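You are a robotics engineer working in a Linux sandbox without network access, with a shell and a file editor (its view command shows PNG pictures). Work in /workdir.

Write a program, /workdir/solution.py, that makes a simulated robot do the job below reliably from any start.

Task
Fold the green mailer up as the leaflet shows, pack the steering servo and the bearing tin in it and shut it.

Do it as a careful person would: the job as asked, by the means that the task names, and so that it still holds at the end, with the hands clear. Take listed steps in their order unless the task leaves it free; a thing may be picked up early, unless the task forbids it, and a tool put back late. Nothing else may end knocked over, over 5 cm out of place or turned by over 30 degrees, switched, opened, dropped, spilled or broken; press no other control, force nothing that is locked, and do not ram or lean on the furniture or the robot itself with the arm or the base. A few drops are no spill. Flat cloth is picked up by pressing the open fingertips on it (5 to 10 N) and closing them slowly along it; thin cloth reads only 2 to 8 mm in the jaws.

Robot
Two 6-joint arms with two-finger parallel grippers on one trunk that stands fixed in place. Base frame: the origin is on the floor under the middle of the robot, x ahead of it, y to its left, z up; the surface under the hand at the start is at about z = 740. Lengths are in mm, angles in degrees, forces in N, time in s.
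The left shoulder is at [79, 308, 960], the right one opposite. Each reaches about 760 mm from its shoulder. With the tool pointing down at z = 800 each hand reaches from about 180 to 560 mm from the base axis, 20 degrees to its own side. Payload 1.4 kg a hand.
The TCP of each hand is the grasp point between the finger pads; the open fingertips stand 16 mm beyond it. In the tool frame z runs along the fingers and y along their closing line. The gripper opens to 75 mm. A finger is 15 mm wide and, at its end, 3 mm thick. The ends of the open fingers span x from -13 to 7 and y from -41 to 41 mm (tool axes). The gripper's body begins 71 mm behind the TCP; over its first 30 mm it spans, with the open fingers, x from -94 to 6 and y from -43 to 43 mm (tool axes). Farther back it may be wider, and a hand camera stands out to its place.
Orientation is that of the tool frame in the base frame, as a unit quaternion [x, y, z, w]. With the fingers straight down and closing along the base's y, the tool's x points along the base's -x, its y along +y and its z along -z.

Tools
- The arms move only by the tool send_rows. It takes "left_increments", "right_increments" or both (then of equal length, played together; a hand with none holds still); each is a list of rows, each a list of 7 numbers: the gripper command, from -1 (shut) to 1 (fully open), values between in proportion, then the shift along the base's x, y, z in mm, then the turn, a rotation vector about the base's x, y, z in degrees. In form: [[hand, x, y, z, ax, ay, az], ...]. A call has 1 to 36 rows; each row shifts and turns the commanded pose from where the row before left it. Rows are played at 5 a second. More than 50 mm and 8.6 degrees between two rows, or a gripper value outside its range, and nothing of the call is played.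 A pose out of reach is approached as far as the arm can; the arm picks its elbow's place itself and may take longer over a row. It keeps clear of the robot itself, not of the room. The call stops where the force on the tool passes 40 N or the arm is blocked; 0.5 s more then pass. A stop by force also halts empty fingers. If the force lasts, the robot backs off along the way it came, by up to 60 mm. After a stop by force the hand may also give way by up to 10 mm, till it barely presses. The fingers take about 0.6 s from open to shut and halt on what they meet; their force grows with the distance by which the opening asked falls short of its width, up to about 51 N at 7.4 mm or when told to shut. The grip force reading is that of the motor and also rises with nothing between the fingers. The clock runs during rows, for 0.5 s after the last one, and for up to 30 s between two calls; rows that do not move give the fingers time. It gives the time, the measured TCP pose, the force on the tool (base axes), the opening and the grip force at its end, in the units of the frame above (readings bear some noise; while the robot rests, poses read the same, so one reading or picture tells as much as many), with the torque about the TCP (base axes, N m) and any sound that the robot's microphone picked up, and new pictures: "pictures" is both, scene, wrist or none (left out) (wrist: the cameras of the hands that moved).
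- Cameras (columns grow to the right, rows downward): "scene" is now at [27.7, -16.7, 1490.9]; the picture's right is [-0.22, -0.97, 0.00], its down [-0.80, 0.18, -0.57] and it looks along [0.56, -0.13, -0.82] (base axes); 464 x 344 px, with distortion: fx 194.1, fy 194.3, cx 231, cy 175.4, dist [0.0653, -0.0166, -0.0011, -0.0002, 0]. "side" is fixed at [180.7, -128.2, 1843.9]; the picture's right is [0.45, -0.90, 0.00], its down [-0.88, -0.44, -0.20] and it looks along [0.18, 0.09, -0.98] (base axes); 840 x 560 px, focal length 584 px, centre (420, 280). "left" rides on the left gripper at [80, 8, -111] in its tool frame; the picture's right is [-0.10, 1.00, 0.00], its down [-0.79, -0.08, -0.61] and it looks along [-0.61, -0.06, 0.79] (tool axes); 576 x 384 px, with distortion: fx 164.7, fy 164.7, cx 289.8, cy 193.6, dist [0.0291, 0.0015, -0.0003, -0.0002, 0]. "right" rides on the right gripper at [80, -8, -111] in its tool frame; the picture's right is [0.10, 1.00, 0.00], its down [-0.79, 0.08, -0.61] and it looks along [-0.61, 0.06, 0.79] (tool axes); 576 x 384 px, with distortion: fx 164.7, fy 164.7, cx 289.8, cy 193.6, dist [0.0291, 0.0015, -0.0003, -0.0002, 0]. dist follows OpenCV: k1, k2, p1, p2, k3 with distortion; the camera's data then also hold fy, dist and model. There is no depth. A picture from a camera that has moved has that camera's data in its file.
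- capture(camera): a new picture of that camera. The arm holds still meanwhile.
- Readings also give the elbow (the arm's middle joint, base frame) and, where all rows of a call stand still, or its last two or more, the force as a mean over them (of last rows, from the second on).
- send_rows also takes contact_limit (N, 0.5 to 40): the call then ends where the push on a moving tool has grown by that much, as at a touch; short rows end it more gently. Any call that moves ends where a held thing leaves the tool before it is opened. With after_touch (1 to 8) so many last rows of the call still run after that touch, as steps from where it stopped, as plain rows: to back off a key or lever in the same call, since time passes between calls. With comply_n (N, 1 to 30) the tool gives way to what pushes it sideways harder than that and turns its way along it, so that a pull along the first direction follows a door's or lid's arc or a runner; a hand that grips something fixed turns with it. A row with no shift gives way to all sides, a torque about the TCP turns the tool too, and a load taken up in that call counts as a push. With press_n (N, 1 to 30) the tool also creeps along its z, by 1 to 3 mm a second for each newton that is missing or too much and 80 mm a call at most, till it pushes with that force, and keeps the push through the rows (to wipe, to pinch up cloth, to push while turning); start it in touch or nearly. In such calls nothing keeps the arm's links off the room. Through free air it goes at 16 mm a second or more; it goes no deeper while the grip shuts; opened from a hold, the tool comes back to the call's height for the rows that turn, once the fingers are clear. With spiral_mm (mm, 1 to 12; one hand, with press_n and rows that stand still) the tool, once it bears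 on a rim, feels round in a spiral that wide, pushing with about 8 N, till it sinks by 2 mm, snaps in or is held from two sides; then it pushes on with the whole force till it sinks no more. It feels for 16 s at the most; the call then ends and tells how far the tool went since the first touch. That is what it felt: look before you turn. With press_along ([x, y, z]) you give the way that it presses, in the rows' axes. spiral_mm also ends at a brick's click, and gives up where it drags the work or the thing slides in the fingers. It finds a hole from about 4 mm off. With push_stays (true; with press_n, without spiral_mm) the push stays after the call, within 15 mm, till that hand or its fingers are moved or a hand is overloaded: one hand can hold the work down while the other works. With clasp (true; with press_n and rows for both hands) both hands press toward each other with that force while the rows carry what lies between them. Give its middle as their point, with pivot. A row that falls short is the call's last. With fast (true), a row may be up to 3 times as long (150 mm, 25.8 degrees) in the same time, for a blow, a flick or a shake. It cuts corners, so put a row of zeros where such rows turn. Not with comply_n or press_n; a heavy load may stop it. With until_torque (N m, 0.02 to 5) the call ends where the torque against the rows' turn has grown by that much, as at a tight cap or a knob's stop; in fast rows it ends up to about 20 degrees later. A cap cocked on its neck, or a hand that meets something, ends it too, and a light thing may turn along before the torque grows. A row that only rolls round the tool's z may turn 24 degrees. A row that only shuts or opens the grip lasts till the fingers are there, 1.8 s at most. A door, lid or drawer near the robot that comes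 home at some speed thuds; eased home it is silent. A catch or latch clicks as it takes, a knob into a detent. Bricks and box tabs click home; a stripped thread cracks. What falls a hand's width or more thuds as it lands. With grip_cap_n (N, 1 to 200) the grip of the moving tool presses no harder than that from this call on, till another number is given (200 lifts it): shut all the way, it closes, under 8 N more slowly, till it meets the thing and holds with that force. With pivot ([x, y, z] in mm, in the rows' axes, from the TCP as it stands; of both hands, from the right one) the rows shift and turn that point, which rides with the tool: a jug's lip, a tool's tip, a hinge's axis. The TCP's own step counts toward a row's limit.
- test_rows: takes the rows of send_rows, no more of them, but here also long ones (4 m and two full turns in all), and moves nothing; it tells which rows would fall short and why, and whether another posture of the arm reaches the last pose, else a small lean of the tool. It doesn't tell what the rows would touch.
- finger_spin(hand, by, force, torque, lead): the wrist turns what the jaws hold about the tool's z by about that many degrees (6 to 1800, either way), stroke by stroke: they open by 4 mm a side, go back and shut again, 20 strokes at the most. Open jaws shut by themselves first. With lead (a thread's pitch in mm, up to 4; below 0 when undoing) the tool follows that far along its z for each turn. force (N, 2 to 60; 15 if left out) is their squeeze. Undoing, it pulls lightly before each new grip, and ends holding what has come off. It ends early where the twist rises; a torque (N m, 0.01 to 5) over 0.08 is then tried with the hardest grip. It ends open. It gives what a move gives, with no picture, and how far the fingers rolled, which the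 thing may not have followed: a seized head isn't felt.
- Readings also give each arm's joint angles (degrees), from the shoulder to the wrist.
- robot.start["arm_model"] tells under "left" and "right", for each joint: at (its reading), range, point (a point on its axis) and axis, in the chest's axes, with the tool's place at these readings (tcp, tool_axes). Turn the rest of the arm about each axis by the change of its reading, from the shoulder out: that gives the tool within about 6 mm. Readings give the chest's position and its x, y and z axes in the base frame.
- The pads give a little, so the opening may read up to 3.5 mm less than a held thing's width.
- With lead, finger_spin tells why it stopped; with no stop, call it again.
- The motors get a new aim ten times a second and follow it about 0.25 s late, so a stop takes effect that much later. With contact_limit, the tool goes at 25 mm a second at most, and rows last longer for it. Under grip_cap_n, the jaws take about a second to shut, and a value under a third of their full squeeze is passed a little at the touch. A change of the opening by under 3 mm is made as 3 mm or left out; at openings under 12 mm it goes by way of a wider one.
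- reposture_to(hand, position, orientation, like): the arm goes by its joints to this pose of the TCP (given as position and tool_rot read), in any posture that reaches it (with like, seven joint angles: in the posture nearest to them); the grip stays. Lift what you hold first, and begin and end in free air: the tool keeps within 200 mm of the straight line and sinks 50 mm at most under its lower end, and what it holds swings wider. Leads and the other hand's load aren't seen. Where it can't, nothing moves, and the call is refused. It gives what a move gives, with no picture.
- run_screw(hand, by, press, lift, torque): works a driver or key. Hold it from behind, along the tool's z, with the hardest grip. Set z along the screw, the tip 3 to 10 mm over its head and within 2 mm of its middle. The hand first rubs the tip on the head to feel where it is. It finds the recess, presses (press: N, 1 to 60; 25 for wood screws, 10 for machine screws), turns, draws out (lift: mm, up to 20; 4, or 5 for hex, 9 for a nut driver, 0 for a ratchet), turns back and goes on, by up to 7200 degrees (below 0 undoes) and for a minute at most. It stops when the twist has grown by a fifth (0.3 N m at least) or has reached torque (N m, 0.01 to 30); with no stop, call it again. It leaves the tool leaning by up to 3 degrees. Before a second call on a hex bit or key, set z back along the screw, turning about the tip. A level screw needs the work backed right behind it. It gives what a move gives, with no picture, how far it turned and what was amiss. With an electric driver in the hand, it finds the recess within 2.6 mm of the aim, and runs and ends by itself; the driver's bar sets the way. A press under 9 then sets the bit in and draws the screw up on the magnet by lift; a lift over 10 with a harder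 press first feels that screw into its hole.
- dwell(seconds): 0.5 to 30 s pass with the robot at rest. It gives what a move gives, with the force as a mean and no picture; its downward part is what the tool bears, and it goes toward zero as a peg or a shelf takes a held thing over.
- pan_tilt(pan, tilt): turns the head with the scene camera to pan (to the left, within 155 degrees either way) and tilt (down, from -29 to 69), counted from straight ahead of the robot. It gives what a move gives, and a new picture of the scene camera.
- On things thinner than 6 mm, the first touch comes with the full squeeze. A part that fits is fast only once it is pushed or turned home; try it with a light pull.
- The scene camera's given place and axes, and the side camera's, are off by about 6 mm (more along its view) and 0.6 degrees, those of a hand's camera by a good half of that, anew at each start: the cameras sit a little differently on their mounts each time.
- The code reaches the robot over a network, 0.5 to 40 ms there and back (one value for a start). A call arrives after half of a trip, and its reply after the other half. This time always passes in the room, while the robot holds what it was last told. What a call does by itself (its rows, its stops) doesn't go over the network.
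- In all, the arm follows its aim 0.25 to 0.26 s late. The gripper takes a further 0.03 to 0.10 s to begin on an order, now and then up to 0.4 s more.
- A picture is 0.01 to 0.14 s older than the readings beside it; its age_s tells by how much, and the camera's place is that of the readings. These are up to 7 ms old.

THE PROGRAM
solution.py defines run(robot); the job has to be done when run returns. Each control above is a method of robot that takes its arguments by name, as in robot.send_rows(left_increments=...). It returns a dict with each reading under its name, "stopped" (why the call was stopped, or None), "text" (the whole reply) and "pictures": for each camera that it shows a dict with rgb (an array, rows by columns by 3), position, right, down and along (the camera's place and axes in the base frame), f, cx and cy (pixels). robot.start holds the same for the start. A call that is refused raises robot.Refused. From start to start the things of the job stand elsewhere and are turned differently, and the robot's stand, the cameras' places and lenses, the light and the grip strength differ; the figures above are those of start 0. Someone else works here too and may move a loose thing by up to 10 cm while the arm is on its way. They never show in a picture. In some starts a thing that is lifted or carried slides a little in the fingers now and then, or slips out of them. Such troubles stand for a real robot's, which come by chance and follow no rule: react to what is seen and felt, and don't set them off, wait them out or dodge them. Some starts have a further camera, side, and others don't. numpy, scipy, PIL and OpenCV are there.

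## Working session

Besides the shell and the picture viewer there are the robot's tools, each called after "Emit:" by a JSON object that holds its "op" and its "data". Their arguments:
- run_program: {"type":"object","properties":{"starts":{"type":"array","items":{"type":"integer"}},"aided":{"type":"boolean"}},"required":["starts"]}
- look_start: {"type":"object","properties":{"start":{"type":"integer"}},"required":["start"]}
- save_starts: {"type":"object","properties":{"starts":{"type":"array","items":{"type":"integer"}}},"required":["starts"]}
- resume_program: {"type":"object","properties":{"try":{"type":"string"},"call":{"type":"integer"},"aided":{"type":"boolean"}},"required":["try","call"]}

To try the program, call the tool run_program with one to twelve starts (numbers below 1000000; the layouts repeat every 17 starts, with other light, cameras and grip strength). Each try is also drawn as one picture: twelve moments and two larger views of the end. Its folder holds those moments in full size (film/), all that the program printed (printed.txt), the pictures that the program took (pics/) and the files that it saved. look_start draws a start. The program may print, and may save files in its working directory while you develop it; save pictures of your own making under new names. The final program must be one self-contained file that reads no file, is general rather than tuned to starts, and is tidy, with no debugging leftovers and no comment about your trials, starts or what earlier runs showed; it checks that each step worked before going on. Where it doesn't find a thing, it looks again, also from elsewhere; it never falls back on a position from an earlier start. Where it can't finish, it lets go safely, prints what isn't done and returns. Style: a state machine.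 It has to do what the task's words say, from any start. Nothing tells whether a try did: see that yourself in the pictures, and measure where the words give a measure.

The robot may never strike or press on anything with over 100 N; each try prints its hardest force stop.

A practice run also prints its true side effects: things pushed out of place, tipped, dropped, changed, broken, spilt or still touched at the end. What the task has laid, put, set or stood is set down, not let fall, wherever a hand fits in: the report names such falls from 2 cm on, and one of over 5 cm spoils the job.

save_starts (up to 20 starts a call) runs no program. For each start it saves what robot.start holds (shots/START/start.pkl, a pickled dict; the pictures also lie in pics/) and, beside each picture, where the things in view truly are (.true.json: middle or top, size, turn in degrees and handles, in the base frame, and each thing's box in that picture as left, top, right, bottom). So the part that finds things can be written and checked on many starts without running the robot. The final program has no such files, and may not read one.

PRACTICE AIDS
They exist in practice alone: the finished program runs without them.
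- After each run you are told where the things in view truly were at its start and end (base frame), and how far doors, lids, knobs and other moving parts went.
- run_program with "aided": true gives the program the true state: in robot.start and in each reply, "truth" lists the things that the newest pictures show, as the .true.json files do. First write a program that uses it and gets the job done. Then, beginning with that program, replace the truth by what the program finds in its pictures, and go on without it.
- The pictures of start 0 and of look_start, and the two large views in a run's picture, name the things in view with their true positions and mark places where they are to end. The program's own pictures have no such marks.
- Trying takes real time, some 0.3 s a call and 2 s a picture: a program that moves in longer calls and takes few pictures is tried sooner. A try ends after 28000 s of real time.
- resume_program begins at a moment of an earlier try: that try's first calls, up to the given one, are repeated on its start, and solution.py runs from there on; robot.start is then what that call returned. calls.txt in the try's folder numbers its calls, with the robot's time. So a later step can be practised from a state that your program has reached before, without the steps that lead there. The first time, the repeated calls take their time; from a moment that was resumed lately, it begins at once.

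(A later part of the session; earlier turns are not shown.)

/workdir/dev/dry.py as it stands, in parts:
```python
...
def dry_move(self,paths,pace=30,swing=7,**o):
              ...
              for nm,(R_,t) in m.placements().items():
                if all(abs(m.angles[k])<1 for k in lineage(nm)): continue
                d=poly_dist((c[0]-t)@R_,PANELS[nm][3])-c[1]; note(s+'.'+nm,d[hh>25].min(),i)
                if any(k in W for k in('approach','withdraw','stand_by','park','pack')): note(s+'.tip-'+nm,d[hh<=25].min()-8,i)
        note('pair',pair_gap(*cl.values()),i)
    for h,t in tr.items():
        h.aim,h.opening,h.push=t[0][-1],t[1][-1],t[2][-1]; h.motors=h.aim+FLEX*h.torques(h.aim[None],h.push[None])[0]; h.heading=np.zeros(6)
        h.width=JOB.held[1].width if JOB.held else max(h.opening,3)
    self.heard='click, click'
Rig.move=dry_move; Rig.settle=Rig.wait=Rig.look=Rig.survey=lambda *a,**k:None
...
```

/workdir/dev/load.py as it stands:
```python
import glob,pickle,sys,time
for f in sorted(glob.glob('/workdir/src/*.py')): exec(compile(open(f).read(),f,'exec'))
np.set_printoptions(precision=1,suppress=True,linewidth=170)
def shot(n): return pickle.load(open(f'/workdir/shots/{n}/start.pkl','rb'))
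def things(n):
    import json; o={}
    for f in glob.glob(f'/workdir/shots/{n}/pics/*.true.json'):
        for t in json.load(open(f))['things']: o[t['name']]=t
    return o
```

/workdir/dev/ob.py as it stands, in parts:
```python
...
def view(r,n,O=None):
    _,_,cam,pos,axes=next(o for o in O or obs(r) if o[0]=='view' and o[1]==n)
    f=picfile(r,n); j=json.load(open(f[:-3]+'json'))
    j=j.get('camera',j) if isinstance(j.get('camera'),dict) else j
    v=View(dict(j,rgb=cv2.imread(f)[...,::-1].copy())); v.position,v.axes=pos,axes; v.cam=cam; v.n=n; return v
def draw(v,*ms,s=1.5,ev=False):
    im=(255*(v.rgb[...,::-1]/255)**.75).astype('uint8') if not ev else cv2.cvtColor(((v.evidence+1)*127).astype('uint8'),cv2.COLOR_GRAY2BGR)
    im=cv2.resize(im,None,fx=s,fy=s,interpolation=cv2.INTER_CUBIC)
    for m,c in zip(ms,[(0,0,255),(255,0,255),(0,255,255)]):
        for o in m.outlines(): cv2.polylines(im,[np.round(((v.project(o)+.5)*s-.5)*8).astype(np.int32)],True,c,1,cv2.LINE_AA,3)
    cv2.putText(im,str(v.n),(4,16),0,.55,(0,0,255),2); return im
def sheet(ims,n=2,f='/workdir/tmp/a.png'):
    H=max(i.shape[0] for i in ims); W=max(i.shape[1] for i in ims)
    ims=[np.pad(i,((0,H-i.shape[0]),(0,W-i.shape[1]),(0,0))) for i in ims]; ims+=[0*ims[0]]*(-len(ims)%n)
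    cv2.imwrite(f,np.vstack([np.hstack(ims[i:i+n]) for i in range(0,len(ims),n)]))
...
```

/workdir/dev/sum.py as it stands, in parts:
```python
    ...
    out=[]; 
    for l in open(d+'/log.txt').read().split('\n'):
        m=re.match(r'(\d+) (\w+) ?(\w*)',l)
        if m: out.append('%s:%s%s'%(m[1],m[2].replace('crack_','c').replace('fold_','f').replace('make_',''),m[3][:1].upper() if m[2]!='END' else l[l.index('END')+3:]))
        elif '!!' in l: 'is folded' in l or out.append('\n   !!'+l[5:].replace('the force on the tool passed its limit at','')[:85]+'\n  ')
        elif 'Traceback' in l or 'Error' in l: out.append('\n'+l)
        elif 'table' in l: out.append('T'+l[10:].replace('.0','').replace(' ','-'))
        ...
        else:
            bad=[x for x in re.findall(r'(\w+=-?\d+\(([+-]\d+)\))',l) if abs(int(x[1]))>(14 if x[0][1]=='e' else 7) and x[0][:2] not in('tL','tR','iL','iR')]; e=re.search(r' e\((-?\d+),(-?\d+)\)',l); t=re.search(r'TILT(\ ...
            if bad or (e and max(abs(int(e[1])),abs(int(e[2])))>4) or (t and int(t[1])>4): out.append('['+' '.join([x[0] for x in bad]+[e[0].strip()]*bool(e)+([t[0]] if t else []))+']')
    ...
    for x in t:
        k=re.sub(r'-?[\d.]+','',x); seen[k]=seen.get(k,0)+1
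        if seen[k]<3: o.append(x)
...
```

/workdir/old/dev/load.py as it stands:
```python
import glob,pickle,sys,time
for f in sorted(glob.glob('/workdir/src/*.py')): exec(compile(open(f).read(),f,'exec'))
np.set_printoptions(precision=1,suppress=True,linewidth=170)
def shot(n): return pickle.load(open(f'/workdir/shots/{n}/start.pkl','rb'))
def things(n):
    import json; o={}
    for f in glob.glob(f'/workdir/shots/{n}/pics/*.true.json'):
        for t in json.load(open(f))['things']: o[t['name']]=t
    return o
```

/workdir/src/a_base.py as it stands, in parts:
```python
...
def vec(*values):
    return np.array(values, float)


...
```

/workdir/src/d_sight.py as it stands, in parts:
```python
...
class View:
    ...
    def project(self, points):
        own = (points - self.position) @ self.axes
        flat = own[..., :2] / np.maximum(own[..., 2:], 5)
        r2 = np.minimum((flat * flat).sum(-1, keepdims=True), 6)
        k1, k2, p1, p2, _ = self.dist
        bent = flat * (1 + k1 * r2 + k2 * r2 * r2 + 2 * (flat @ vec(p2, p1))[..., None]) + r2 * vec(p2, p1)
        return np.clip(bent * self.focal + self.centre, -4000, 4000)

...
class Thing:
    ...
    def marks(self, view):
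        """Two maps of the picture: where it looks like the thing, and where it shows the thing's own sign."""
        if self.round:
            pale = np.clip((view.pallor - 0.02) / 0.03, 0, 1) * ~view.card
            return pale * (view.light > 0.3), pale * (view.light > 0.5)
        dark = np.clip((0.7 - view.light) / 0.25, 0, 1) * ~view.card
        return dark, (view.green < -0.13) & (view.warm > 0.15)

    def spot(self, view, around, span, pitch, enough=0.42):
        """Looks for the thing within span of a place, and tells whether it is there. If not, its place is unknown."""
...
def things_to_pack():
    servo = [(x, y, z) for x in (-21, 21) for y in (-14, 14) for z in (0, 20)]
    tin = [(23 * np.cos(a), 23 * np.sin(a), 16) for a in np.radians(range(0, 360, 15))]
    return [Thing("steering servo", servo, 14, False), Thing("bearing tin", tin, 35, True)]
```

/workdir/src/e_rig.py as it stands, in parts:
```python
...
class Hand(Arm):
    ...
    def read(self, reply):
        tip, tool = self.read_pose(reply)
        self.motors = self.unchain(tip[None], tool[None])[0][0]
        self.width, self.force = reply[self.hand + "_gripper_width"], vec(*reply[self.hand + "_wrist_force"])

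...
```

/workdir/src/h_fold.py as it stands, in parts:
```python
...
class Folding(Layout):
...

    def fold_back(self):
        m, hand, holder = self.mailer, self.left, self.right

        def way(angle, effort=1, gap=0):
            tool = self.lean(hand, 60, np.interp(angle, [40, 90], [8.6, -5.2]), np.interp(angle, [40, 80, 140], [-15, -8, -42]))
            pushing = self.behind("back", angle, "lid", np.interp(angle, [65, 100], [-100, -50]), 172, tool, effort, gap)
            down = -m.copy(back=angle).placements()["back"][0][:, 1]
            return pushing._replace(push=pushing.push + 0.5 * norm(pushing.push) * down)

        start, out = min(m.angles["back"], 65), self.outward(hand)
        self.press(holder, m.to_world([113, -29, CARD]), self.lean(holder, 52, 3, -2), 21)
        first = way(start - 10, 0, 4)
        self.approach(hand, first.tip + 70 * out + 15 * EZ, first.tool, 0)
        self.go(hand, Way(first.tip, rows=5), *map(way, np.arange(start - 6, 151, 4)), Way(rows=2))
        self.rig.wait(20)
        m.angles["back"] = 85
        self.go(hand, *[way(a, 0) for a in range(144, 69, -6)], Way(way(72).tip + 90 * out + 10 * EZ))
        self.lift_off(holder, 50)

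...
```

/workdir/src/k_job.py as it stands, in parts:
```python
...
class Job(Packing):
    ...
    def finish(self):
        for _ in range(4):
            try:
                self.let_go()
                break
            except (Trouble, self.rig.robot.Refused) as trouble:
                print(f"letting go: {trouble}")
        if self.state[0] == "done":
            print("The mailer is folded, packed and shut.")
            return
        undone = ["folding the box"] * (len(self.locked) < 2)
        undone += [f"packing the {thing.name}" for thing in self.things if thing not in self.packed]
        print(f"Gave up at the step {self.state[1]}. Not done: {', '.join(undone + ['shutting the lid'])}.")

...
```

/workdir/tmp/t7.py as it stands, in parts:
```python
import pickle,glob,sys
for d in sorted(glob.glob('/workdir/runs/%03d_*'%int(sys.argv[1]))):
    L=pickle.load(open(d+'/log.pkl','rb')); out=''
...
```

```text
truly, parts that move: green mailer right front ear turns from 90 (shut) to 0 (open) degrees: -0 at the start, -16.8 to 141.8 on the way, 89.5 at the end; green mailer right inner wall turns from 90 (shut) to 0 (open) degrees: 0 at the start, 0 to 111.7 on the way, 97.6 at the end; green mailer right wall top turns from 90 (shut) to 0 (open) degrees: 0 at the start, -0.1 to 89.5 on the way, 81.6 at the end; green mailer right outer wall turns from 90 (shut) to 0 (open) degrees: -0 at the start, -0 to 90.4 on the way, 89.6 at the end; green mailer front wall turns from 90 (shut) to 0 (open) degrees: 0 at the start, 0 to 142.4 on the way, 89.3 at the end; green mailer right back ear turns from 90 (shut) to 0 (open) degrees: 0 at the start, -10.7 to 138.7 on the way, 89.5 at the end; green mailer left front ear turns from 90 (shut) to 0 (open) degrees: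 -0 at the start, -16.8 to 146 on the way, 89.5 at the end; green mailer back wall turns from 90 (shut) to 0 (open) degrees: -0 at the start, -0.1 to 91.3 on the way, 91.1 at the end
548 END done

start 44: the program ran to its end; ended at 1111 s after 508 calls; force stops 0; side effects: none; picture: runs/075_start44/film.png
truly, at the start (base frame, mm): green mailer middle [473.0, -131.0, 741.0], turned -64.0 degrees; steering servo middle [536.0, 174.0, 750.0], turned -95.0 degrees; green mailer inside top [477.0, -129.0, 743.0], turned -64.0 degrees; bearing tin middle [562.0, -459.0, 748.0], turned -107.0 degrees; green mailer right front ear middle [449.0, -267.0, 741.0], turned to -0.0 degrees (shut 90.0, open 0.0); green mailer front wall middle [399.0, -168.0, 741.0], turned to 0.0 degrees (shut 90.0, open 0.0)
truly, at the end (base frame, mm): green mailer middle [401.0, 15.0, 741.0], turned -99.0 degrees; steering servo middle [410.0, 45.0, 753.0], turned -2.0 degrees; green mailer inside top [405.0, 14.0, 743.0], turned -99.0 degrees; bearing tin middle [395.0, -14.0, 751.0], turned -117.0 degrees; green mailer left front ear middle [384.0, 106.0, 770.0], turned to 89.5 degrees (shut 90.0, open 0.0); green mailer left wall top middle [415.0, 102.0, 801.0], turned to 83.1 degrees (shut 90.0, open 0.0); green mailer left outer wall middle [415.0, 105.0, 771.0], turned to 89.6 degrees (shut 90.0, open 0.0); green mailer left inner wall middle [414.0, 98.0, 772.0], turned to 96.2 degrees (shut 90.0, open 0.0); green mailer left lid wing middle [414.0, 92.0, 777.0], turned to 93.7 degrees (shut 90.0, open 0.0); green mailer right wall top middle [388.0, -72.0, 801.0], turned to 80.5 degrees (shut 90.0, open 0.0); green mailer right front ear middle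 [358.0, -67.0, 770.0], turned to 89.5 degrees (shut 90.0, open 0.0); green mailer right outer wall middle [388.0, -75.0, 771.0], turned to 89.6 degrees (shut 90.0, open 0.0); green mailer left back ear middle [444.0, 97.0, 769.0], turned to 89.5 degrees (shut 90.0, open 0.0); green mailer right inner wall middle [389.0, -68.0, 773.0], turned to 98.7 degrees (shut 90.0, open 0.0); green mailer right lid wing middle [391.0, -62.0, 777.0], turned to 94.3 degrees (shut 90.0, open 0.0); green mailer right back ear middle [418.0, -76.0, 769.0], turned to 89.5 degrees (shut 90.0, open 0.0)
truly, parts that move: green mailer right front ear turns from 90 (shut) to 0 (open) degrees: -0 at the start, -12.2 to 141.8 on the way, 89.5 at the end; green mailer front wall turns from 90 (shut) to 0 (open) degrees: 0 at the start, 0 to 140.7 on the way, 89.4 at the end; green mailer right wall top turns from 90 (shut) to 0 (open) degrees: 0 at the start, -0.1 to 88.7 on the way, 80.5 at the end; green mailer right inner wall turns from 90 (shut) to 0 (open) degrees: 0 at the start, 0 to 111.6 on the way, 98.7 at the end; green mailer right outer wall turns from 90 (shut) to 0 (open) degrees: -0 at the start, -0 to 90.4 on the way, 89.6 at the end; green mailer left front ear turns from 90 (shut) to 0 (open) degrees: -0 at the start, -12.2 to 143.1 on the way, 89.5 at the end; green mailer left wall top turns from 90 (shut) to 0 (open) degrees: 0 at the start, -0.7 to 99.3 on the way, 83.1 at the end; green mailer left inner wall turns from 90 (shut) to 0 (open) degrees: 0 at the start, -1.1 to 107.4 on the way, 96.2 at the end
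508 END done

start 46: the program ran to its end; ended at 1152 s after 526 calls; force stops 0; side effects: none; picture: runs/075_start46/film.png
truly, at the start (base frame, mm): green mailer middle [471.0, 0.0, 741.0], turned -78.0 degrees; steering servo middle [559.0, 279.0, 750.0], turned -104.0 degrees; green mailer inside top [475.0, 1.0, 743.0], turned -78.0 degrees; bearing tin middle [525.0, -394.0, 748.0], turned -75.0 degrees; green mailer right front ear middle [414.0, -126.0, 741.0], turned to -0.0 degrees (shut 90.0, open 0.0); green mailer right wall top middle [503.0, -150.0, 741.0], turned to 0.0 degrees (shut 90.0, open 0.0); green mailer right outer wall middle [496.0, -118.0, 741.0], turned to -0.0 degrees (shut 90.0, open 0.0); green mailer right inner wall middle [510.0, -182.0, 741.0], turned to 0.0 degrees (shut 90.0, open 0.0); green mailer front wall middle [390.0, -18.0, 741.0], turned to 0.0 degrees (shut 90.0, open 0.0); green mailer right back ear middle [575.0, -91.0, 741.0], turned to 0.0 degrees (shut 90.0, open 0.0); green mailer left front ear middle [367.0, 91.0, 741.0], turned to -0.0 degrees (shut 90.0, open 0.0); green mailer back wall middle [553.0, 18.0, 741.0], turned to -0.0 degrees (shut 90.0, open 0.0); green mailer left outer wall middle [446.0, 118.0, 741.0], turned to -0.0 degrees (shut 90.0, open 0.0); green mailer right lid wing middle [655.0, -64.0, 741.0], turned to 0.0 degrees (shut 90.0, open 0.0); green mailer left wall top middle [439.0, 150.0, 741.0], turned to 0.0 degrees (shut 90.0, open 0.0); green mailer left back ear middle [528.0, 126.0, 741.0], turned to 0.0 degrees (shut 90.0, open 0.0)
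truly, at the end (base frame, mm): green mailer middle [394.0, 10.0, 741.0], turned -95.0 degrees; steering servo middle [402.0, 35.0, 753.0], turned 176.0 degrees; green mailer inside top [398.0, 9.0, 743.0], turned -95.0 degrees; bearing tin middle [395.0, -18.0, 751.0], turned -82.0 degrees; green mailer left wall top middle [402.0, 97.0, 801.0], turned to 84.1 degrees (shut 90.0, open 0.0); green mailer left front ear middle [372.0, 100.0, 770.0], turned to 89.5 degrees (shut 90.0, open 0.0); green mailer right wall top middle [386.0, -78.0, 801.0], turned to 81.3 degrees (shut 90.0, open 0.0); green mailer left outer wall middle [403.0, 100.0, 771.0], turned to 89.6 degrees (shut 90.0, open 0.0); green mailer right front ear middle [355.0, -75.0, 770.0], turned to 89.5 degrees (shut 90.0, open 0.0); green mailer right outer wall middle [385.0, -81.0, 771.0], turned to 89.6 degrees (shut 90.0, open 0.0); green mailer left inner wall middle [402.0, 93.0, 772.0], turned to 95.1 degrees (shut 90.0, open 0.0); green mailer left lid wing middle [402.0, 86.0, 777.0], turned to 96.5 degrees (shut 90.0, open 0.0); green mailer right inner wall middle [386.0, -74.0, 773.0], turned to 97.9 degrees (shut 90.0, open 0.0); green mailer right lid wing middle [388.0, -68.0, 777.0], turned to 95.3 degrees (shut 90.0, open 0.0); green mailer right back ear middle [415.0, -80.0, 769.0], turned to 89.5 degrees (shut 90.0, open 0.0); green mailer left back ear middle [432.0, 94.0, 769.0], turned to 89.5 degrees (shut 90.0, open 0.0)
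truly, parts that move: green mailer right front ear turns from 90 (shut) to 0 (open) degrees: -0 at the start, -16.2 to 142.7 on the way, 89.5 at the end; green mailer right wall top turns from 90 (shut) to 0 (open) degrees: 0 at the start, -0.1 to 86.8 on the way, 81.3 at the end; green mailer right outer wall turns from 90 (shut) to 0 (open) degrees: -0 at the start, -0 to 90.4 on the way, 89.6 at the end; green mailer right inner wall turns from 90 (shut) to 0 (open) degrees: 0 at the start, -0.1 to 111.3 on the way, 97.9 at the end; green mailer front wall turns from 90 (shut) to 0 (open) degrees: 0 at the start, 0 to 142.2 on the way, 89.2 at the end; green mailer right back ear turns from 90 (shut) to 0 (open) degrees: 0 at the start, -9.7 to 138.6 on the way, 89.5 at the end; green mailer left front ear turns from 90 (shut) to 0 (open) degrees: -0 at the start, -16.2 to 143.7 on the way, 89.5 at the end; green mailer back wall turns from 90 (shut) to 0 (open) degrees: -0 at the start, -0.1 to 91.3 on the way, 91.2 at the end
526 END done

start 49: the program ran to its end; ended at 1153 s after 526 calls; force stops 0; side effects: none; picture: runs/075_start49/film.png
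truly, at the start (base frame, mm): green mailer middle [364.0, -44.0, 741.0], turned -73.0 degrees; steering servo middle [481.0, 223.0, 750.0], turned -75.0 degrees; green mailer inside top [367.0, -43.0, 743.0], turned -73.0 degrees; bearing tin middle [467.0, -410.0, 748.0], turned -74.0 degrees; green mailer left front ear middle [252.0, 37.0, 741.0], turned to -0.0 degrees (shut 90.0, open 0.0); green mailer right front ear middle [318.0, -175.0, 741.0], turned to -0.0 degrees (shut 90.0, open 0.0); green mailer right wall top middle [409.0, -191.0, 741.0], turned to 0.0 degrees (shut 90.0, open 0.0); green mailer left wall top middle [318.0, 102.0, 741.0], turned to 0.0 degrees (shut 90.0, open 0.0); green mailer left outer wall middle [328.0, 71.0, 741.0], turned to -0.0 degrees (shut 90.0, open 0.0); green mailer right outer wall middle [400.0, -159.0, 741.0], turned to -0.0 degrees (shut 90.0, open 0.0); green mailer right inner wall middle [419.0, -221.0, 741.0], turned to 0.0 degrees (shut 90.0, open 0.0); green mailer left inner wall middle [308.0, 133.0, 741.0], turned to 0.0 degrees (shut 90.0, open 0.0); green mailer front wall middle [284.0, -69.0, 741.0], turned to 0.0 degrees (shut 90.0, open 0.0); green mailer left back ear middle [409.0, 86.0, 741.0], turned to 0.0 degrees (shut 90.0, open 0.0); green mailer right back ear middle [475.0, -126.0, 741.0], turned to 0.0 degrees (shut 90.0, open 0.0); green mailer back wall middle [443.0, -19.0, 741.0], turned to -0.0 degrees (shut 90.0, open 0.0)
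truly, at the end (base frame, mm): green mailer middle [368.0, 7.0, 741.0], turned -110.0 degrees; steering servo middle [384.0, 29.0, 753.0], turned -17.0 degrees; green mailer inside top [372.0, 6.0, 743.0], turned -110.0 degrees; bearing tin middle [361.0, -21.0, 751.0], turned -95.0 degrees; green mailer left lid wing middle [398.0, 79.0, 829.0], turned to 95.3 degrees (shut 90.0, open 0.0); green mailer left wall top middle [398.0, 89.0, 801.0], turned to 83.7 degrees (shut 90.0, open 0.0); green mailer left front ear middle [370.0, 100.0, 770.0], turned to 89.5 degrees (shut 90.0, open 0.0); green mailer left outer wall middle [400.0, 92.0, 771.0], turned to 89.6 degrees (shut 90.0, open 0.0); green mailer left inner wall middle [397.0, 86.0, 772.0], turned to 95.6 degrees (shut 90.0, open 0.0); green mailer left back ear middle [426.0, 79.0, 769.0], turned to 89.5 degrees (shut 90.0, open 0.0); green mailer tuck flap middle [334.0, 19.0, 871.0], turned to 77.8 degrees (shut 90.0, open 0.0); green mailer right lid wing middle [343.0, -67.0, 829.0], turned to 95.2 degrees (shut 90.0, open 0.0); green mailer right wall top middle [337.0, -75.0, 801.0], turned to 78.3 degrees (shut 90.0, open 0.0); green mailer lid middle [387.0, 0.0, 842.0], turned to 37.2 degrees (shut 90.0, open 0.0); green mailer front wall middle [317.0, 26.0, 771.0], turned to 89.6 degrees (shut 90.0, open 0.0); green mailer right outer wall middle [336.0, -78.0, 771.0], turned to 89.6 degrees (shut 90.0, open 0.0)
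truly, parts that move: green mailer left front ear turns from 90 (shut) to 0 (open) degrees: -0 at the start, -11.6 to 142.2 on the way, 89.5 at the end; green mailer right front ear turns from 90 (shut) to 0 (open) degrees: -0 at the start, -11.6 to 139.8 on the way, 89.5 at the end; green mailer right wall top turns from 90 (shut) to 0 (open) degrees: 0 at the start, 0 to 80.2 on the way, 78.3 at the end; green mailer left wall top turns from 90 (shut) to 0 (open) degrees: 0 at the start, -5.9 to 98.2 on the way, 83.7 at the end; green mailer left outer wall turns from 90 (shut) to 0 (open) degrees: -0 at the start, -0.2 to 90.4 on the way, 89.6 at the end; green mailer right outer wall turns from 90 (shut) to 0 (open) degrees: -0 at the start, -0 to 90.4 on the way, 89.6 at the end; green mailer right inner wall turns from 90 (shut) to 0 (open) degrees: 0 at the start, 0 to 112.3 on the way, 100.8 at the end; green mailer left inner wall turns from 90 (shut) to 0 (open) degrees: 0 at the start, -0.5 to 110.7 on the way, 95.6 at the end
526 END shut

start 50: the program ran to its end; ended at 1191 s after 552 calls; force stops 0; side effects: none; picture: runs/075_start50/film.png
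truly, at the start (base frame, mm): green mailer middle [246.0, -22.0, 741.0], turned -122.0 degrees; steering servo middle [349.0, 315.0, 750.0], turned -114.0 degrees; green mailer inside top [249.0, -24.0, 743.0], turned -122.0 degrees; bearing tin middle [337.0, -327.0, 748.0], turned -58.0 degrees; green mailer left wall top middle [328.0, 108.0, 741.0], turned to 0.0 degrees (shut 90.0, open 0.0); green mailer left inner wall middle [345.0, 135.0, 741.0], turned to 0.0 degrees (shut 90.0, open 0.0); green mailer left outer wall middle [310.0, 80.0, 741.0], turned to -0.0 degrees (shut 90.0, open 0.0); green mailer left front ear middle [236.0, 116.0, 741.0], turned to -0.0 degrees (shut 90.0, open 0.0); green mailer right lid wing middle [332.0, -196.0, 741.0], turned to 0.0 degrees (shut 90.0, open 0.0); green mailer left back ear middle [375.0, 28.0, 741.0], turned to 0.0 degrees (shut 90.0, open 0.0); green mailer right back ear middle [256.0, -160.0, 741.0], turned to 0.0 degrees (shut 90.0, open 0.0); green mailer lid middle [386.0, -110.0, 741.0], turned to -0.0 degrees (shut 90.0, open 0.0); green mailer tuck flap middle [452.0, -152.0, 741.0], turned to -0.0 degrees (shut 90.0, open 0.0); green mailer front wall middle [176.0, 23.0, 741.0], turned to 0.0 degrees (shut 90.0, open 0.0); green mailer back wall middle [317.0, -67.0, 741.0], turned to -0.0 degrees (shut 90.0, open 0.0); green mailer left lid wing middle [440.0, -25.0, 741.0], turned to 0.0 degrees (shut 90.0, open 0.0)
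truly, at the end (base frame, mm): green mailer middle [409.0, 1.0, 741.0], turned -96.0 degrees; steering servo middle [433.0, 24.0, 753.0], turned 163.0 degrees; green mailer inside top [413.0, 1.0, 743.0], turned -96.0 degrees; bearing tin middle [405.0, -24.0, 751.0], turned -127.0 degrees; orange phase lead middle [603.0, -459.0, 750.0]; green mailer right wall top middle [400.0, -86.0, 801.0], turned to 79.6 degrees (shut 90.0, open 0.0); blue phase lead middle [604.0, 417.0, 750.0]; yellow phase lead middle [603.0, 507.0, 750.0]; green mailer left front ear middle [389.0, 92.0, 770.0], turned to 89.5 degrees (shut 90.0, open 0.0); green mailer left wall top middle [419.0, 89.0, 801.0], turned to 83.2 degrees (shut 90.0, open 0.0); green mailer right outer wall middle [399.0, -89.0, 771.0], turned to 89.6 degrees (shut 90.0, open 0.0); green mailer right inner wall middle [400.0, -82.0, 773.0], turned to 99.6 degrees (shut 90.0, open 0.0); green mailer left outer wall middle [420.0, 92.0, 771.0], turned to 89.6 degrees (shut 90.0, open 0.0); green mailer right lid wing middle [402.0, -76.0, 777.0], turned to 94.5 degrees (shut 90.0, open 0.0); green mailer right back ear middle [429.0, -89.0, 769.0], turned to 89.5 degrees (shut 90.0, open 0.0); green mailer left inner wall middle [419.0, 85.0, 772.0], turned to 96.1 degrees (shut 90.0, open 0.0)
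truly, parts that move: green mailer left wall top turns from 90 (shut) to 0 (open) degrees: 0 at the start, -0.1 to 99.2 on the way, 83.2 at the end; green mailer left inner wall turns from 90 (shut) to 0 (open) degrees: 0 at the start, -0.1 to 110.3 on the way, 96.1 at the end; green mailer left outer wall turns from 90 (shut) to 0 (open) degrees: -0 at the start, -0 to 90.4 on the way, 89.6 at the end; green mailer left front ear turns from 90 (shut) to 0 (open) degrees: -0 at the start, -17.2 to 145.7 on the way, 89.5 at the end; green mailer right lid wing turns from 90 (shut) to 0 (open) degrees: 0 at the start, 0 to 159.9 on the way, 94.5 at the end; green mailer left back ear turns from 90 (shut) to 0 (open) degrees: 0 at the start, -0.8 to 141.2 on the way, 89.5 at the end; green mailer right back ear turns from 90 (shut) to 0 (open) degrees: 0 at the start, -11 to 136.2 on the way, 89.5 at the end; green mailer lid turns from 90 (shut) to 0 (open) degrees: -0 at the start, -0.5 to 91.4 on the way, 91.4 at the end
552 END done
```

```bash
cd /workdir; cp -r src old/src_075; cat > dev/sum2.py <<'E'
"""sum2.py run...: only what was unusual"""
import sys,glob,re
from collections import Counter
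for run in sys.argv[1:]:
  for d in sorted(glob.glob('/workdir/runs/%03d_*'%int(run)),key=lambda d:int(d.split('start')[1])):
    L=open(d+'/log.txt').read().split('\n'); c=Counter(); out=[]; st=''
    for l in L:
        m=re.match(r'(\d+) (\w+) ?(\w*)',l)
        if m:
            k=m[2]+m[3][:1]; c[k]+=1; st=m[2]
            if m[2]=='END': out.append(l)
            elif c[k]>dict(slide=4,spin=3,shift=3).get(m[2],1) and m[2]!='recover': out.append('%s:%s#%d'%(m[1],k,c[k]))
        elif '!!' in l: 'is folded' in l or out.append('\n   !!'+l[5:].replace('the force on the tool passed its limit at','')[:110]+'\n  ')
        elif 'Traceback' in l or 'Error' in l: out.append('\n'+l)
        elif 'spot' in l:
            w=l.split()
            if float(w[4])<.5: out.append('[%s %s %s %s]'%(w[1],w[2][0],w[3],w[4]))
        elif 'heard' in l:
            if 'click, click' not in l: out.append('['+l.strip()+']')
        elif 'table' not in l:
            bad=[x for x in re.findall(r'(\w+=-?\d+\(([+-]\d+)\))',l) if abs(int(x[1]))>(14 if x[0][1]=='e' or (st=='fold_back' and 'lid' in x[0]) else 7) and x[0][:2] not in('tL','tR','iL','iR') and x[0][:8]!='lid=91(+']; e=re.search(r' e\((-?\d+),(-?\d+)\)',l); t=re.search(r'TILT(\d+)',l)
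            if bad or (e and max(abs(int(e[1])),abs(int(e[2])))>4) or (t and int(t[1])>4): out.append('['+st+' '+' '.join([x[0] for x in bad]+[e[0].strip()]*bool(e)+([t[0]] if t else []))+']')
    t=' '.join(out).split('\n'); o=[]; seen={}
    for x in t:
        k=re.sub(r'-?[\d.]+','',x); seen[k]=seen.get(k,0)+1
        if seen[k]<3: o.append(x)
    print(d.split('/')[-1],'\n'.join(o))
E
python3 dev/sum2.py 75; tail -12 runs/075_start49/log.txt | cut -c1-170
```

```text
075_start34 497 END done
075_start37 166:crack_front#2 560 END done
075_start38 [52 s 130 0.33] 
   !!52 clear: the steering servo isn't where it was seen
   65:clears#2 
   !!163 crack_front: stopped in row 14 (right hand):  40 N (the readings are from after the stop); the commanded p
   563 END done
075_start40 
   !!73 clear: the steering servo doesn't lie still
   80:clears#2 [109 b 130 0.38] 
   !!109 clear: the bearing tin isn't where it was seen
   122:clearb#2 [126 b 130 0.30] 
   !!126 clear: the bearing tin isn't where it was seen
   133:seekb#2 139:clearb#3 [pack wL=93(-8) e(-0,1)] [pack wL=93(-12) e(-0,-0)] 595:fold_wingl#2 [crack_tuck wL=93(-9) e(-1,-0)] [shut wL=93(-9) e(-0,0)] 663 END done
075_start43 548 END done
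075_start44 508 END done
075_start46 526 END done
075_start48 519 END done
075_start49 526 END shut
075_start50 552 END done
    spot 439 steer 10 0.76 (402,434) e(-2,-1) -4
     (397,-3) -90 e(0,1) -0.1 
    spot 452 steer 75 0.77 (408,18) e(5,-2) -4
454 pack bearing tin
    spot 460 beari 10 0.80 (456,-407) e(1,2)
     (397,-3) -90 e(0,0) -0.1 
    spot 476 beari 75 0.74 (400,-34) e(1,-2)
478 crack_tuck
     (395,-3) -89 e(-0,1) -0.3  tuck=39(+2)
497 shut
     (356,9) -111 e(0,1) -0.9  lid=37(+3) tuck=78(-2) wR=95(-6)
526 END shut
```

```bash
cd /workdir && cat tmp/t5.py; python3 tmp/t5.py 75.49 497 526 | cut -c1-170; python3 tmp/t5.py 75.46 497 526 | cut -c1-170 | tail -22
```

```text
"""t5.py run.start first last : hand tips in the mailer frame, error against aim"""
exec(open('/workdir/dev/ob.py').read())
r=sys.argv[1]; a,b=int(sys.argv[2]),int(sys.argv[3]); job=ck(r,a); m=job.mailer
L={l['n']:l for l in pickle.load(open(rundir(r)+'/log.pkl','rb'))}; C={}
for o in obs(r):
    if o[0]=='cmd': C[o[1],o[2]]=o
fmt=lambda v:'('+','.join('%.0f'%x for x in v)+')'
print(r,fmt(m.origin),round(m.yaw),{k:round(v) for k,v in m.angles.items() if k in('back','lid','tuck','wingL','wingR')})
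for n in range(a+1,b+1):
    l=L[n]
    if 'left_position' not in l['r'] or (sys.argv[4:] and not any(k in l['at'] for k in sys.argv[4:])): continue
    out=''
    for h in job.hands:
        if (n,h.hand) in C:
            _,_,_,h.aim,c,h.heading,h.push,*_=C[n,h.hand]; h.read(l['r']); tip,tool=h.now()
            out+=' %s%s e%s r%s F%s w%.0f'%(h.mark,fmt(m.to_own(tip)),fmt((tip-h.aimed()[0])@m.axes),fmt(to_rotvec(tool@h.aimed()[1].T)@m.axes),fmt(h.force@m.axes),h.width)
    print(n,l['at'].replace('>go_','').split('>')[-1][:9],out,(l['r'].get('stopped') or '')[8:50],l['r'].get('heard',''))
75.49 (395,-3,740) -89 {'back': 89, 'lid': -1, 'tuck': 41, 'wingR': 95, 'wingL': 98}
498 approach  R(128,45,233) e(-4,4,3) r(1,-0,0) F(1,5,0) w31  
500 fork_tuck  R(41,33,203) e(-1,1,-2) r(-0,-0,-0) F(0,7,1) w31  
501 settle  R(41,32,202) e(-1,1,-2) r(-0,-0,-0) F(1,7,0) w31  
502 fork_tuck  R(41,15,189) e(-1,-1,1) r(-1,-0,-0) F(1,4,3) w23  
503 fork_tuck  R(41,10,182) e(-2,-2,0) r(-1,-0,-0) F(-0,5,4) w23  
504 fork_tuck  R(41,7,176) e(-1,-3,1) r(-0,-0,0) F(-1,3,4) w23  
505 fork_tuck  R(41,6,169) e(-1,-3,1) r(-0,0,0) F(-2,2,5) w23  
506 fork_tuck  R(40,7,161) e(-2,-2,1) r(-0,-0,0) F(-0,2,4) w23  
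507 fork_tuck  R(40,11,152) e(-2,-1,-0) r(-0,-0,-0) F(2,1,6) w23  
508 approach  L(-103,53,196) e(4,-1,3) r(1,-0,-1) F(0,-6,-2) w57  
509 pinch_tuc  L(-35,45,165) e(2,-0,-0) r(0,-0,-0) F(1,7,1) w57  
510 settle  L(-35,45,165) e(2,0,-0) r(0,-0,-0) F(-0,7,-0) w57  
511 pinch_tuc  L(-36,40,149) e(1,0,-2) r(-0,-0,-0) F(1,2,1) w57  
512 pinch_tuc  L(-36,41,148) e(1,1,-2) r(-0,0,0) F(1,4,4) w57 R(152,10,199) e(-0,13,3) r(3,-1,-1) F(-1,-4,-1) w23  
513 pinch_tuc  L(-36,39,143) e(1,1,-2) r(-0,0,0) F(0,3,2) w49  
514 pinch_tuc  L(-36,35,136) e(1,-0,-5) r(-0,1,0) F(2,5,4) w38  
515 lower_lid  L(-37,3,123) e(-0,-0,-2) r(-1,-0,-0) F(1,5,2) w38  
516 lower_lid  L(-37,-16,102) e(0,1,5) r(1,-0,-0) F(-0,1,3) w39  
517 lower_lid  L(-35,-21,83) e(2,2,5) r(1,-1,-1) F(-0,0,5) w40  
518 press_lid  R(33,-5,95) e(-2,-0,2) r(0,0,0) F(1,2,3) w0  
519 press_lid  L(-157,-8,111) e(-2,18,8) r(4,0,2) F(2,0,-2) w57  
520 press_lid  R(32,1,70) e(-3,13,2) r(3,0,-1) F(1,3,11) w0  
521 wait   
522 lift_off  R(97,-9,130) e(-3,3,3) r(1,-0,-1) F(-1,-1,-2) w0  
523 withdraw  L(-232,-15,130) e(2,1,0) r(0,-0,-0) F(0,-4,-0) w57 R(229,73,131) e(-2,-3,1) r(0,-0,-0) F(-0,-5,-1) w0  Traceback (most recent call last):
  File "/workdir/tmp/t5.py", line 3, in <module>
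    r=sys.argv[1]; a,b=int(sys.argv[2]),int(sys.argv[3]); job=ck(r,a); m=job.mailer
                                                              ~~^^^^^
  File "<string>", line 36, in ck
IndexError: list index out of range
```

```bash
cd /workdir && sed -n 1,32p runs/075_start38/log.txt | cut -c1-150; echo; sed -n 1,48p runs/075_start40/log.txt | cut -c1-150; ls runs/075_start40/pics | head -50 | tr '\n' ' '
```

```text
0 learn
    spot 42 steer 600 0.73 (514,272) e(-1,-1) 20
    spot 42 beari 600 0.72 (530,-376) e(-2,1)
    table 250.0 745.0
    gauge [-0.1 -0.4  0. ] -0.3
     (408,-49) -134 e(0,0) 0.0 
     (407,-50) -134 e(-0,-1) -0.1 
46 clear steering servo
    spot 52 steer 130 0.33 None 
  !! 52 clear: the steering servo isn't where it was seen
52 recover
     (407,-50) -134 e(-0,-1) -0.1 
59 seek steering servo
    spot 61 steer 600 0.70 (470,328) e(-5,-3) -1
     (407,-50) -134 e(-0,-1) -0.1 
65 clear steering servo
    spot 73 steer 10 0.80 (471,334) e(-4,3) -5
    spot 80 steer 10 0.81 (472,335) e(-3,4) -1
     (408,-50) -134 e(-0,-1) -0.1 
90 clear bearing tin
    spot 96 beari 10 0.84 (527,-376) e(-5,1)
     (407,-50) -134 e(-0,-1) -0.1 
106 slide
     (345,17) -134 e(-1,-1) 0.5 
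119 spin
     (334,11) -174 e(-0,-0) 0.5 
141 slide
     (373,-9) -176 e(-1,-0) 0.6 
152 crack_front
    163 crack_front>go_ in row 14 (right hand): the force on the tool passed its limit at 40 N (
  !! 163 crack_front: stopped in row 14 (right hand): the force on the tool passed its limit at 40 N (the readings are from after the stop); the comma
163 recover

0 learn
    spot 36 steer 600 0.71 (490,264) e(-3,-2) 11
    spot 36 beari 600 0.76 (522,-372) e(1,-4)
    table 255.0 755.0
    gauge [ 1.4 -1.9  0.1] 0.0
     (452,-71) -84 e(0,0) 0.0 
     (453,-71) -84 e(0,0) -0.0 
40 clear steering servo
    spot 45 steer 10 0.81 (492,270) e(-2,6) 3
    spot 52 steer 10 0.82 (492,269) e(-2,5) -1
    spot 59 steer 10 0.80 (492,260) e(-2,-4) -1
    spot 66 steer 10 0.80 (492,270) e(-2,6) -5
    spot 73 steer 10 0.83 (492,259) e(-2,-5) -5
  !! 73 clear: the steering servo doesn't lie still
73 recover
     (453,-71) -84 e(0,0) -0.0 
80 clear steering servo
    spot 84 steer 10 0.80 (492,268) e(-2,4) -5
    spot 89 steer 10 0.83 (492,260) e(-2,-4) -5
    spot 93 steer 10 0.81 (493,261) e(-1,-3) -5
     (453,-71) -84 e(0,-0) -0.0 
103 clear bearing tin
    spot 109 beari 130 0.38 None 
  !! 109 clear: the bearing tin isn't where it was seen
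109 recover
     (453,-71) -84 e(0,-0) -0.0 
116 seek bearing tin
    spot 118 beari 600 0.75 (522,-372) e(-0,-2)
     (453,-71) -84 e(0,-0) -0.1 
122 clear bearing tin
    spot 126 beari 130 0.30 None 
  !! 126 clear: the bearing tin isn't where it was seen
126 recover
     (453,-71) -84 e(0,0) -0.1 
133 seek bearing tin
    spot 135 beari 600 0.76 (522,-372) e(-0,-2)
     (453,-71) -84 e(0,0) -0.1 
139 clear bearing tin
    spot 147 beari 10 0.76 (523,-370) e(1,-0)
     (452,-71) -84 e(-0,0) -0.1 
157 slide
     (347,10) -86 e(-0,-0) 0.3 
171 spin
     (339,10) -59 e(0,0) -0.1 
190 spin
     (321,23) -8 e(0,1) 0.0 
211 slide
     (373,-13) -6 e(-1,1) 0.2 
000_left.json 000_left.png 000_right.json 000_right.png 000_scene.json 000_scene.png 000_side.json 000_side.png 002_scene.json 002_scene.png 003_scene.json 003_scene.png 005_left.json 005_left.png 008_left.json 008_left.png 010_left.json 010_left.png 013_left.json 013_left.png 015_left.json 015_left.png 018_left.json 018_left.png 022_right.json 022_right.png 025_right.json 025_right.png 027_right.json 027_right.png 030_right.json 030_right.png 032_right.json 032_right.png 035_right.json 035_right.png 037_right.json 037_right.png 040_right.json 040_right.png 042_right.json 042_right.png 045_scene.json 045_scene.png 047_scene.json 047_scene.png 048_left.json 048_left.png 049_right.json 049_right.png 
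```

```bash
cd /workdir && cat dev/ob.py | head -60; ls runs/075_start40/pics | grep png | sed -n 20,60p | tr '\n' ' '; head -60 runs/075_start40/calls.txt | tail -22 | cut -c1-100
```

```text
exec(open('/workdir/dev/load.py').read())
import json
def rundir(r):
    a=str(r).split('.'); return glob.glob('/workdir/runs/%s_%s'%(a[0].zfill(3),'start'+a[1] if a[1:] else '*'))[0]
def obs(r): return pickle.load(open(rundir(r)+'/obs.pkl','rb'))
def base(r):
    L=pickle.load(open(rundir(r)+'/log.pkl','rb')); return L[0]['n']
_P={}
def picfile(r,n):
    if r not in _P:
        L=pickle.load(open(rundir(r)+'/log.pkl','rb')); ns=[l['n'] for l in L if l['name'] in('capture','pan_tilt')]
        fs=sorted(glob.glob(rundir(r)+'/pics/*.png'),key=lambda f:int(f.split('/')[-1].split('_')[0])); _P[r]=dict(zip(ns[::-1],fs[::-1]))
    return _P[r][n]
def view(r,n,O=None):
    _,_,cam,pos,axes=next(o for o in O or obs(r) if o[0]=='view' and o[1]==n)
    f=picfile(r,n); j=json.load(open(f[:-3]+'json'))
    j=j.get('camera',j) if isinstance(j.get('camera'),dict) else j
    v=View(dict(j,rgb=cv2.imread(f)[...,::-1].copy())); v.position,v.axes=pos,axes; v.cam=cam; v.n=n; return v
def draw(v,*ms,s=1.5,ev=False):
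    im=(255*(v.rgb[...,::-1]/255)**.75).astype('uint8') if not ev else cv2.cvtColor(((v.evidence+1)*127).astype('uint8'),cv2.COLOR_GRAY2BGR)
    im=cv2.resize(im,None,fx=s,fy=s,interpolation=cv2.INTER_CUBIC)
    for m,c in zip(ms,[(0,0,255),(255,0,255),(0,255,255)]):
        for o in m.outlines(): cv2.polylines(im,[np.round(((v.project(o)+.5)*s-.5)*8).astype(np.int32)],True,c,1,cv2.LINE_AA,3)
    cv2.putText(im,str(v.n),(4,16),0,.55,(0,0,255),2); return im
def sheet(ims,n=2,f='/workdir/tmp/a.png'):
    H=max(i.shape[0] for i in ims); W=max(i.shape[1] for i in ims)
    ims=[np.pad(i,((0,H-i.shape[0]),(0,W-i.shape[1]),(0,0))) for i in ims]; ims+=[0*ims[0]]*(-len(ims)%n)
    cv2.imwrite(f,np.vstack([np.hstack(ims[i:i+n]) for i in range(0,len(ims),n)]))
def truth_of(T,gauge):
    exec(open('/workdir/dev/harness.py').read().split('class _U')[0],globals()); t=Tap.__new__(Tap); t.__dict__['truth']=T; m=t.true_mailer()
    return Mailer(gauge[0]+gauge[2]+turn(EZ,gauge[1])@(m.origin-gauge[2]),m.yaw+gauge[1],m.angles)
def ck(r,n=None):
    import types,zlib,io
    mod=types.ModuleType('sol'); sys.modules['sol']=mod
    for c in (Job,Rig,Hand,Mailer,Way,Thing,Table): setattr(mod,c.__name__,c)
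    f=sorted(glob.glob(rundir(r)+('/ck_*' if n is None else '/ck_%04d_*'%n)))[0]
    return pickle.loads(zlib.decompress(pickle.load(open(f,'rb'))))[3]
040_right.png 042_right.png 045_scene.png 047_scene.png 048_left.png 049_right.png 055_left.png 063_left.png 071_left.png 079_left.png 087_left.png 091_scene.png 093_scene.png 094_left.png 095_right.png 100_left.png 106_left.png 110_left.png 120_scene.png 121_left.png 122_right.png 128_right.png 132_scene.png 134_scene.png 135_left.png 136_right.png 138_scene.png 140_scene.png 141_left.png 142_right.png 146_right.png 150_scene.png 152_scene.png 153_left.png 154_right.png 156_scene.png 158_scene.png 159_left.png 160_right.png 168_right.png 177_scene.png 39 67.1 s capture
40 67.1 s capture
41 71.5 s send_rows
42 72.7 s send_rows
43 73.4 s send_rows
44 74.3 s send_rows
45 74.4 s capture
46 75.9 s send_rows
47 76.9 s send_rows
48 77.8 s send_rows
49 78.8 s send_rows
50 79.7 s send_rows
51 80.7 s send_rows
52 80.7 s capture
53 87.0 s send_rows
54 87.7 s send_rows
55 88.7 s send_rows
56 89.6 s send_rows
57 90.6 s send_rows
58 91.6 s send_rows
59 91.6 s capture
60 98.2 s send_rows
```

```bash
cd /workdir && cat > tmp/g2.py <<'E'
exec(open('/workdir/dev/ob.py').read())
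ims=[]
for r,n in (('75.40',52),('75.40',59),('75.40',109),('75.40',126),('75.40',147),('75.38',52)):
    v=view(r,n); ims.append(draw(v,s=1.0))
sheet(ims,3)
E
python3 tmp/g2.py
```

```text
(no output)
```

View /workdir/tmp/a.png

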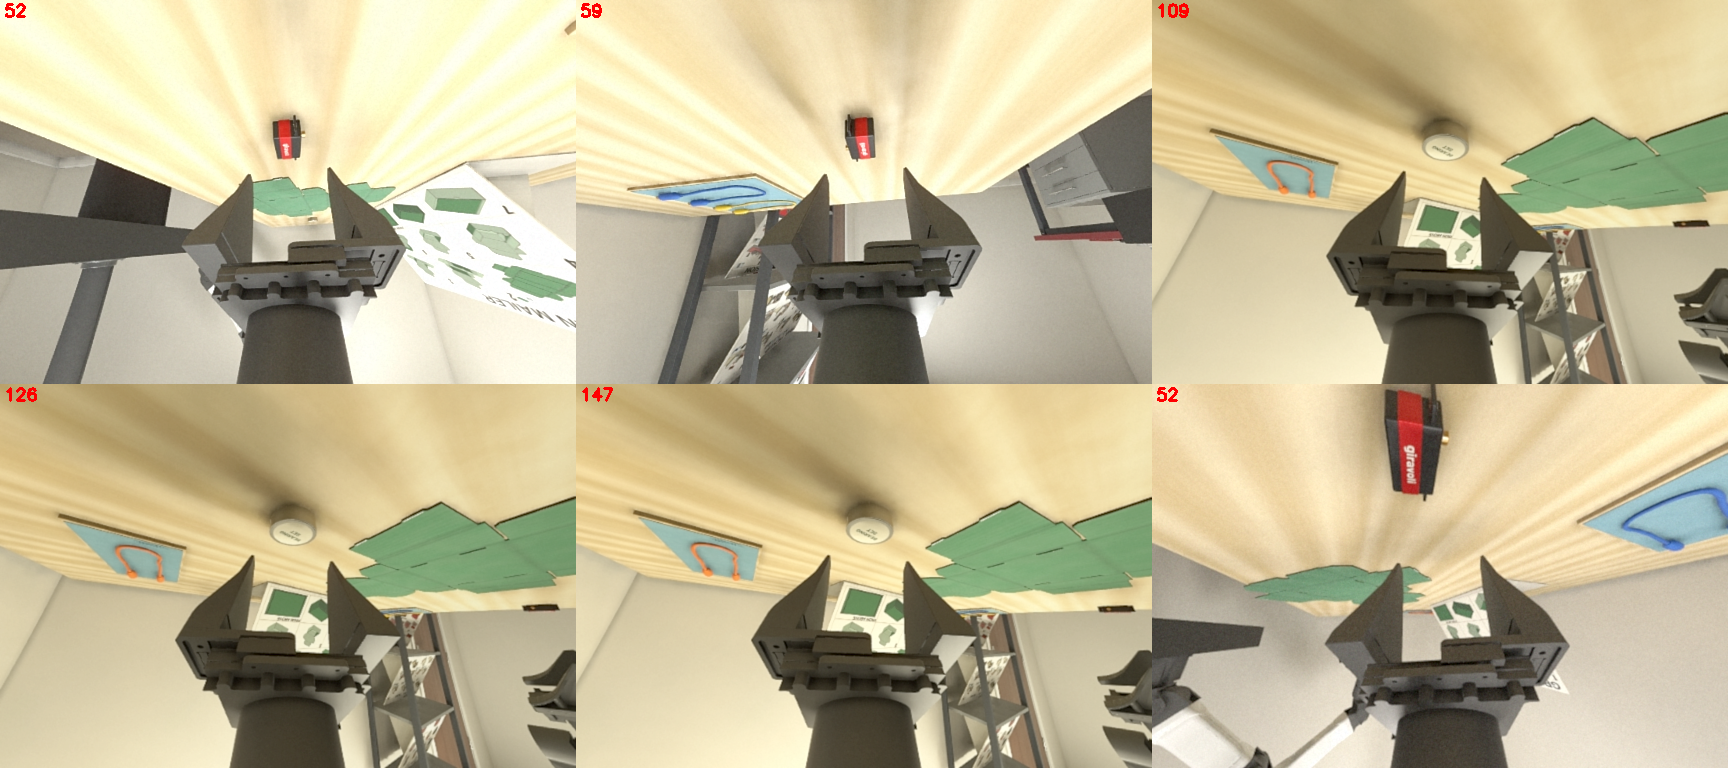

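```bash
cd /workdir && cat > tmp/g2.py <<'E'
exec(open('/workdir/dev/ob.py').read())
ims=[]; th=things_to_pack()[1]
for r,n in (('75.40',109),('75.40',126),('75.40',147)):
    v=view(r,n); like,sign=th.marks(v)
    for span,p in ((130,2),(10,1)):
        th.spot(v,vec(522,-372),span,p,0); print(n,span,th.match,th.place)
    c=v.project(vec(523,-370,756)).astype(int); print(c,v.pallor[c[1]-3:c[1]+3,c[0]-3:c[0]+3].mean(),v.light[c[1],c[0]],v.green[c[1]-8:c[1]+8,c[0]-8:c[0]+8].mean(),v.rgb[c[1]-8,c[0]], v.rgb[c[1],c[0]-50],v.rgb[c[1]-50,c[0]],v.pallor[c[1]-50,c[0]],v.pallor[c[1],c[0]-50])
    ims+= [cv2.resize(x[60:240,180:420],None,fx=1.6,fy=1.6) for x in (v.rgb[...,::-1].astype('uint8'),np.dstack([like,sign,sign]).__mul__(255).astype('uint8'),np.dstack([v.wood,v.card,v.wood]).astype('uint8')*255)]
sheet(ims,3)
E
python3 tmp/g2.py; cat dev/reg.py | head -50
```

```text
109 130 0.3824285864830017 [ 522. -370.  740.]
109 10 0.4001697897911072 [ 523. -371.  740.]
[292 149] 0.031968266 0.93390983 -0.018904755 [199. 184. 137.] [236. 209. 140.] [157. 135.  85.] -0.04229416 -0.020090193
126 130 0.2956184446811676 [ 522. -370.  740.]
126 10 0.3082830607891083 [ 523. -371.  740.]
[292 149] 0.029248271 0.8728522 -0.019516168 [182. 169. 124.] [229. 203. 137.] [155. 133.  85.] -0.040103614 -0.021861449
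147 130 0.7368007898330688 [ 524. -370.  740.]
147 10 0.7635197639465332 [ 523. -370.  740.]
[293 148] 0.04677336 0.9041268 -0.018967511 [200. 185. 137.] [247. 217. 147.] [162. 139.  88.] -0.027154341 -0.0061729103
"""reg.py run.. : replays all observe and spot calls, prints errors"""
exec(open('/workdir/dev/ob.py').read())
from multiprocessing import Pool
def ab(c): return c.replace('front_ear','fe').replace('back_ear','be').replace('outer','o').replace('inner','i').replace('wing','w').replace('top','t')
def full_view(r,n,O):
    v=view(r,n,O)
    if v.cam=='scene' and 'decoys_in' in globals():
        if r not in DEC:
            j=ck(r); n0=[o for o in O if o[0]=='spot' and o[4]==600][0][1]; DEC[r]=decoys_in(view(r,n0,O),j.mailer)
        v.ignore(DEC[r])
    return v
DEC={}
def one(r):
    O=obs(r); out=[]; E=[]; S=[]
    for o in O:
        if o[0]=='observe' and 'o' in MODE and 'green mailer' in o[4]:
            vs=[full_view(r,n,O) for n in range(o[1]-o[2]+1,o[1]+1)]; f=recognise([Mailer(*g) for g in o[3]],vs,*o[6]); t=truth_of(o[4],o[5])
            e={c:f.angles[c]-t.angles[c] for c in CREASES}; sh=share_seen(f,vs); E.append([*(f.origin-t.origin)[:2],wrap(f.yaw-t.yaw),*e.values(),sh])
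            bad=[c for c in CREASES if abs(e[c])>(14 if 'ear' in c else 7)]
            if bad or norm((f.origin-t.origin)[:2])>4 or sh<.95: out.append('%s %d sh%.2f %s '%(r,o[1],sh,(f.origin-t.origin)[:2])+' '.join('%s=%.0f(%+.0f)'%(ab(c),t.angles[c],e[c]) for c in bad))
        if o[0]=='spot' and 's' in MODE and o[5]:
            _,n,name,around,span,t,g=o; th=[x for x in things_to_pack() if x.name==name][0]
            ok=th.spot(full_view(r,n,O),around,span,{600:4,250:3,130:2,10:1,75:2}.get(span,2),0.0); e=(th.place-t['centre']-(g or [0])[0])[:2] if ok else vec(99,99)
            S.append((name[:1],span,th.match,norm(e)))
            if th.match<.5 or norm(e)>(13 if span>10 else 7): out.append('%s %d spot %s %d %.2f %s'%(r,n,name[:5],span,th.match,e))
    return out,E,S
MODE=sys.argv[1]; runs=[]
for a in sys.argv[2:]: runs+=[a] if '.' in a else ['%s.%s'%(a,d.split('start')[1]) for d in sorted(glob.glob('/workdir/runs/%03d_*'%int(a)))]
if __name__=='__main__':
    cv2.setNumThreads(1); R=Pool(2).map(one,runs,1)
    for o,_,_ in R: o and print('\n'.join(o[:8]))
    E=np.array([e for _,x,_ in R for e in x]); S=[s for _,_,x in R for s in x]
    if len(E): print(len(E),'rms',' '.join('%s %.1f'%(ab(n),v) for n,v in zip(['x','y','yaw']+CREASES,np.sqrt((E**2).mean(0)))),'share min %.3f'%E[:,-1].min())
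    for k in sorted({s[:2] for s in S}): a=np.array([s[2:] for s in S if s[:2]==k]); print(k,len(a),'match %.2f..%.2f err mean %.1f max %.0f'%(a[:,0].min(),a[:,0].mean(),a[:,1].mean(),a[:,1].max()))
```

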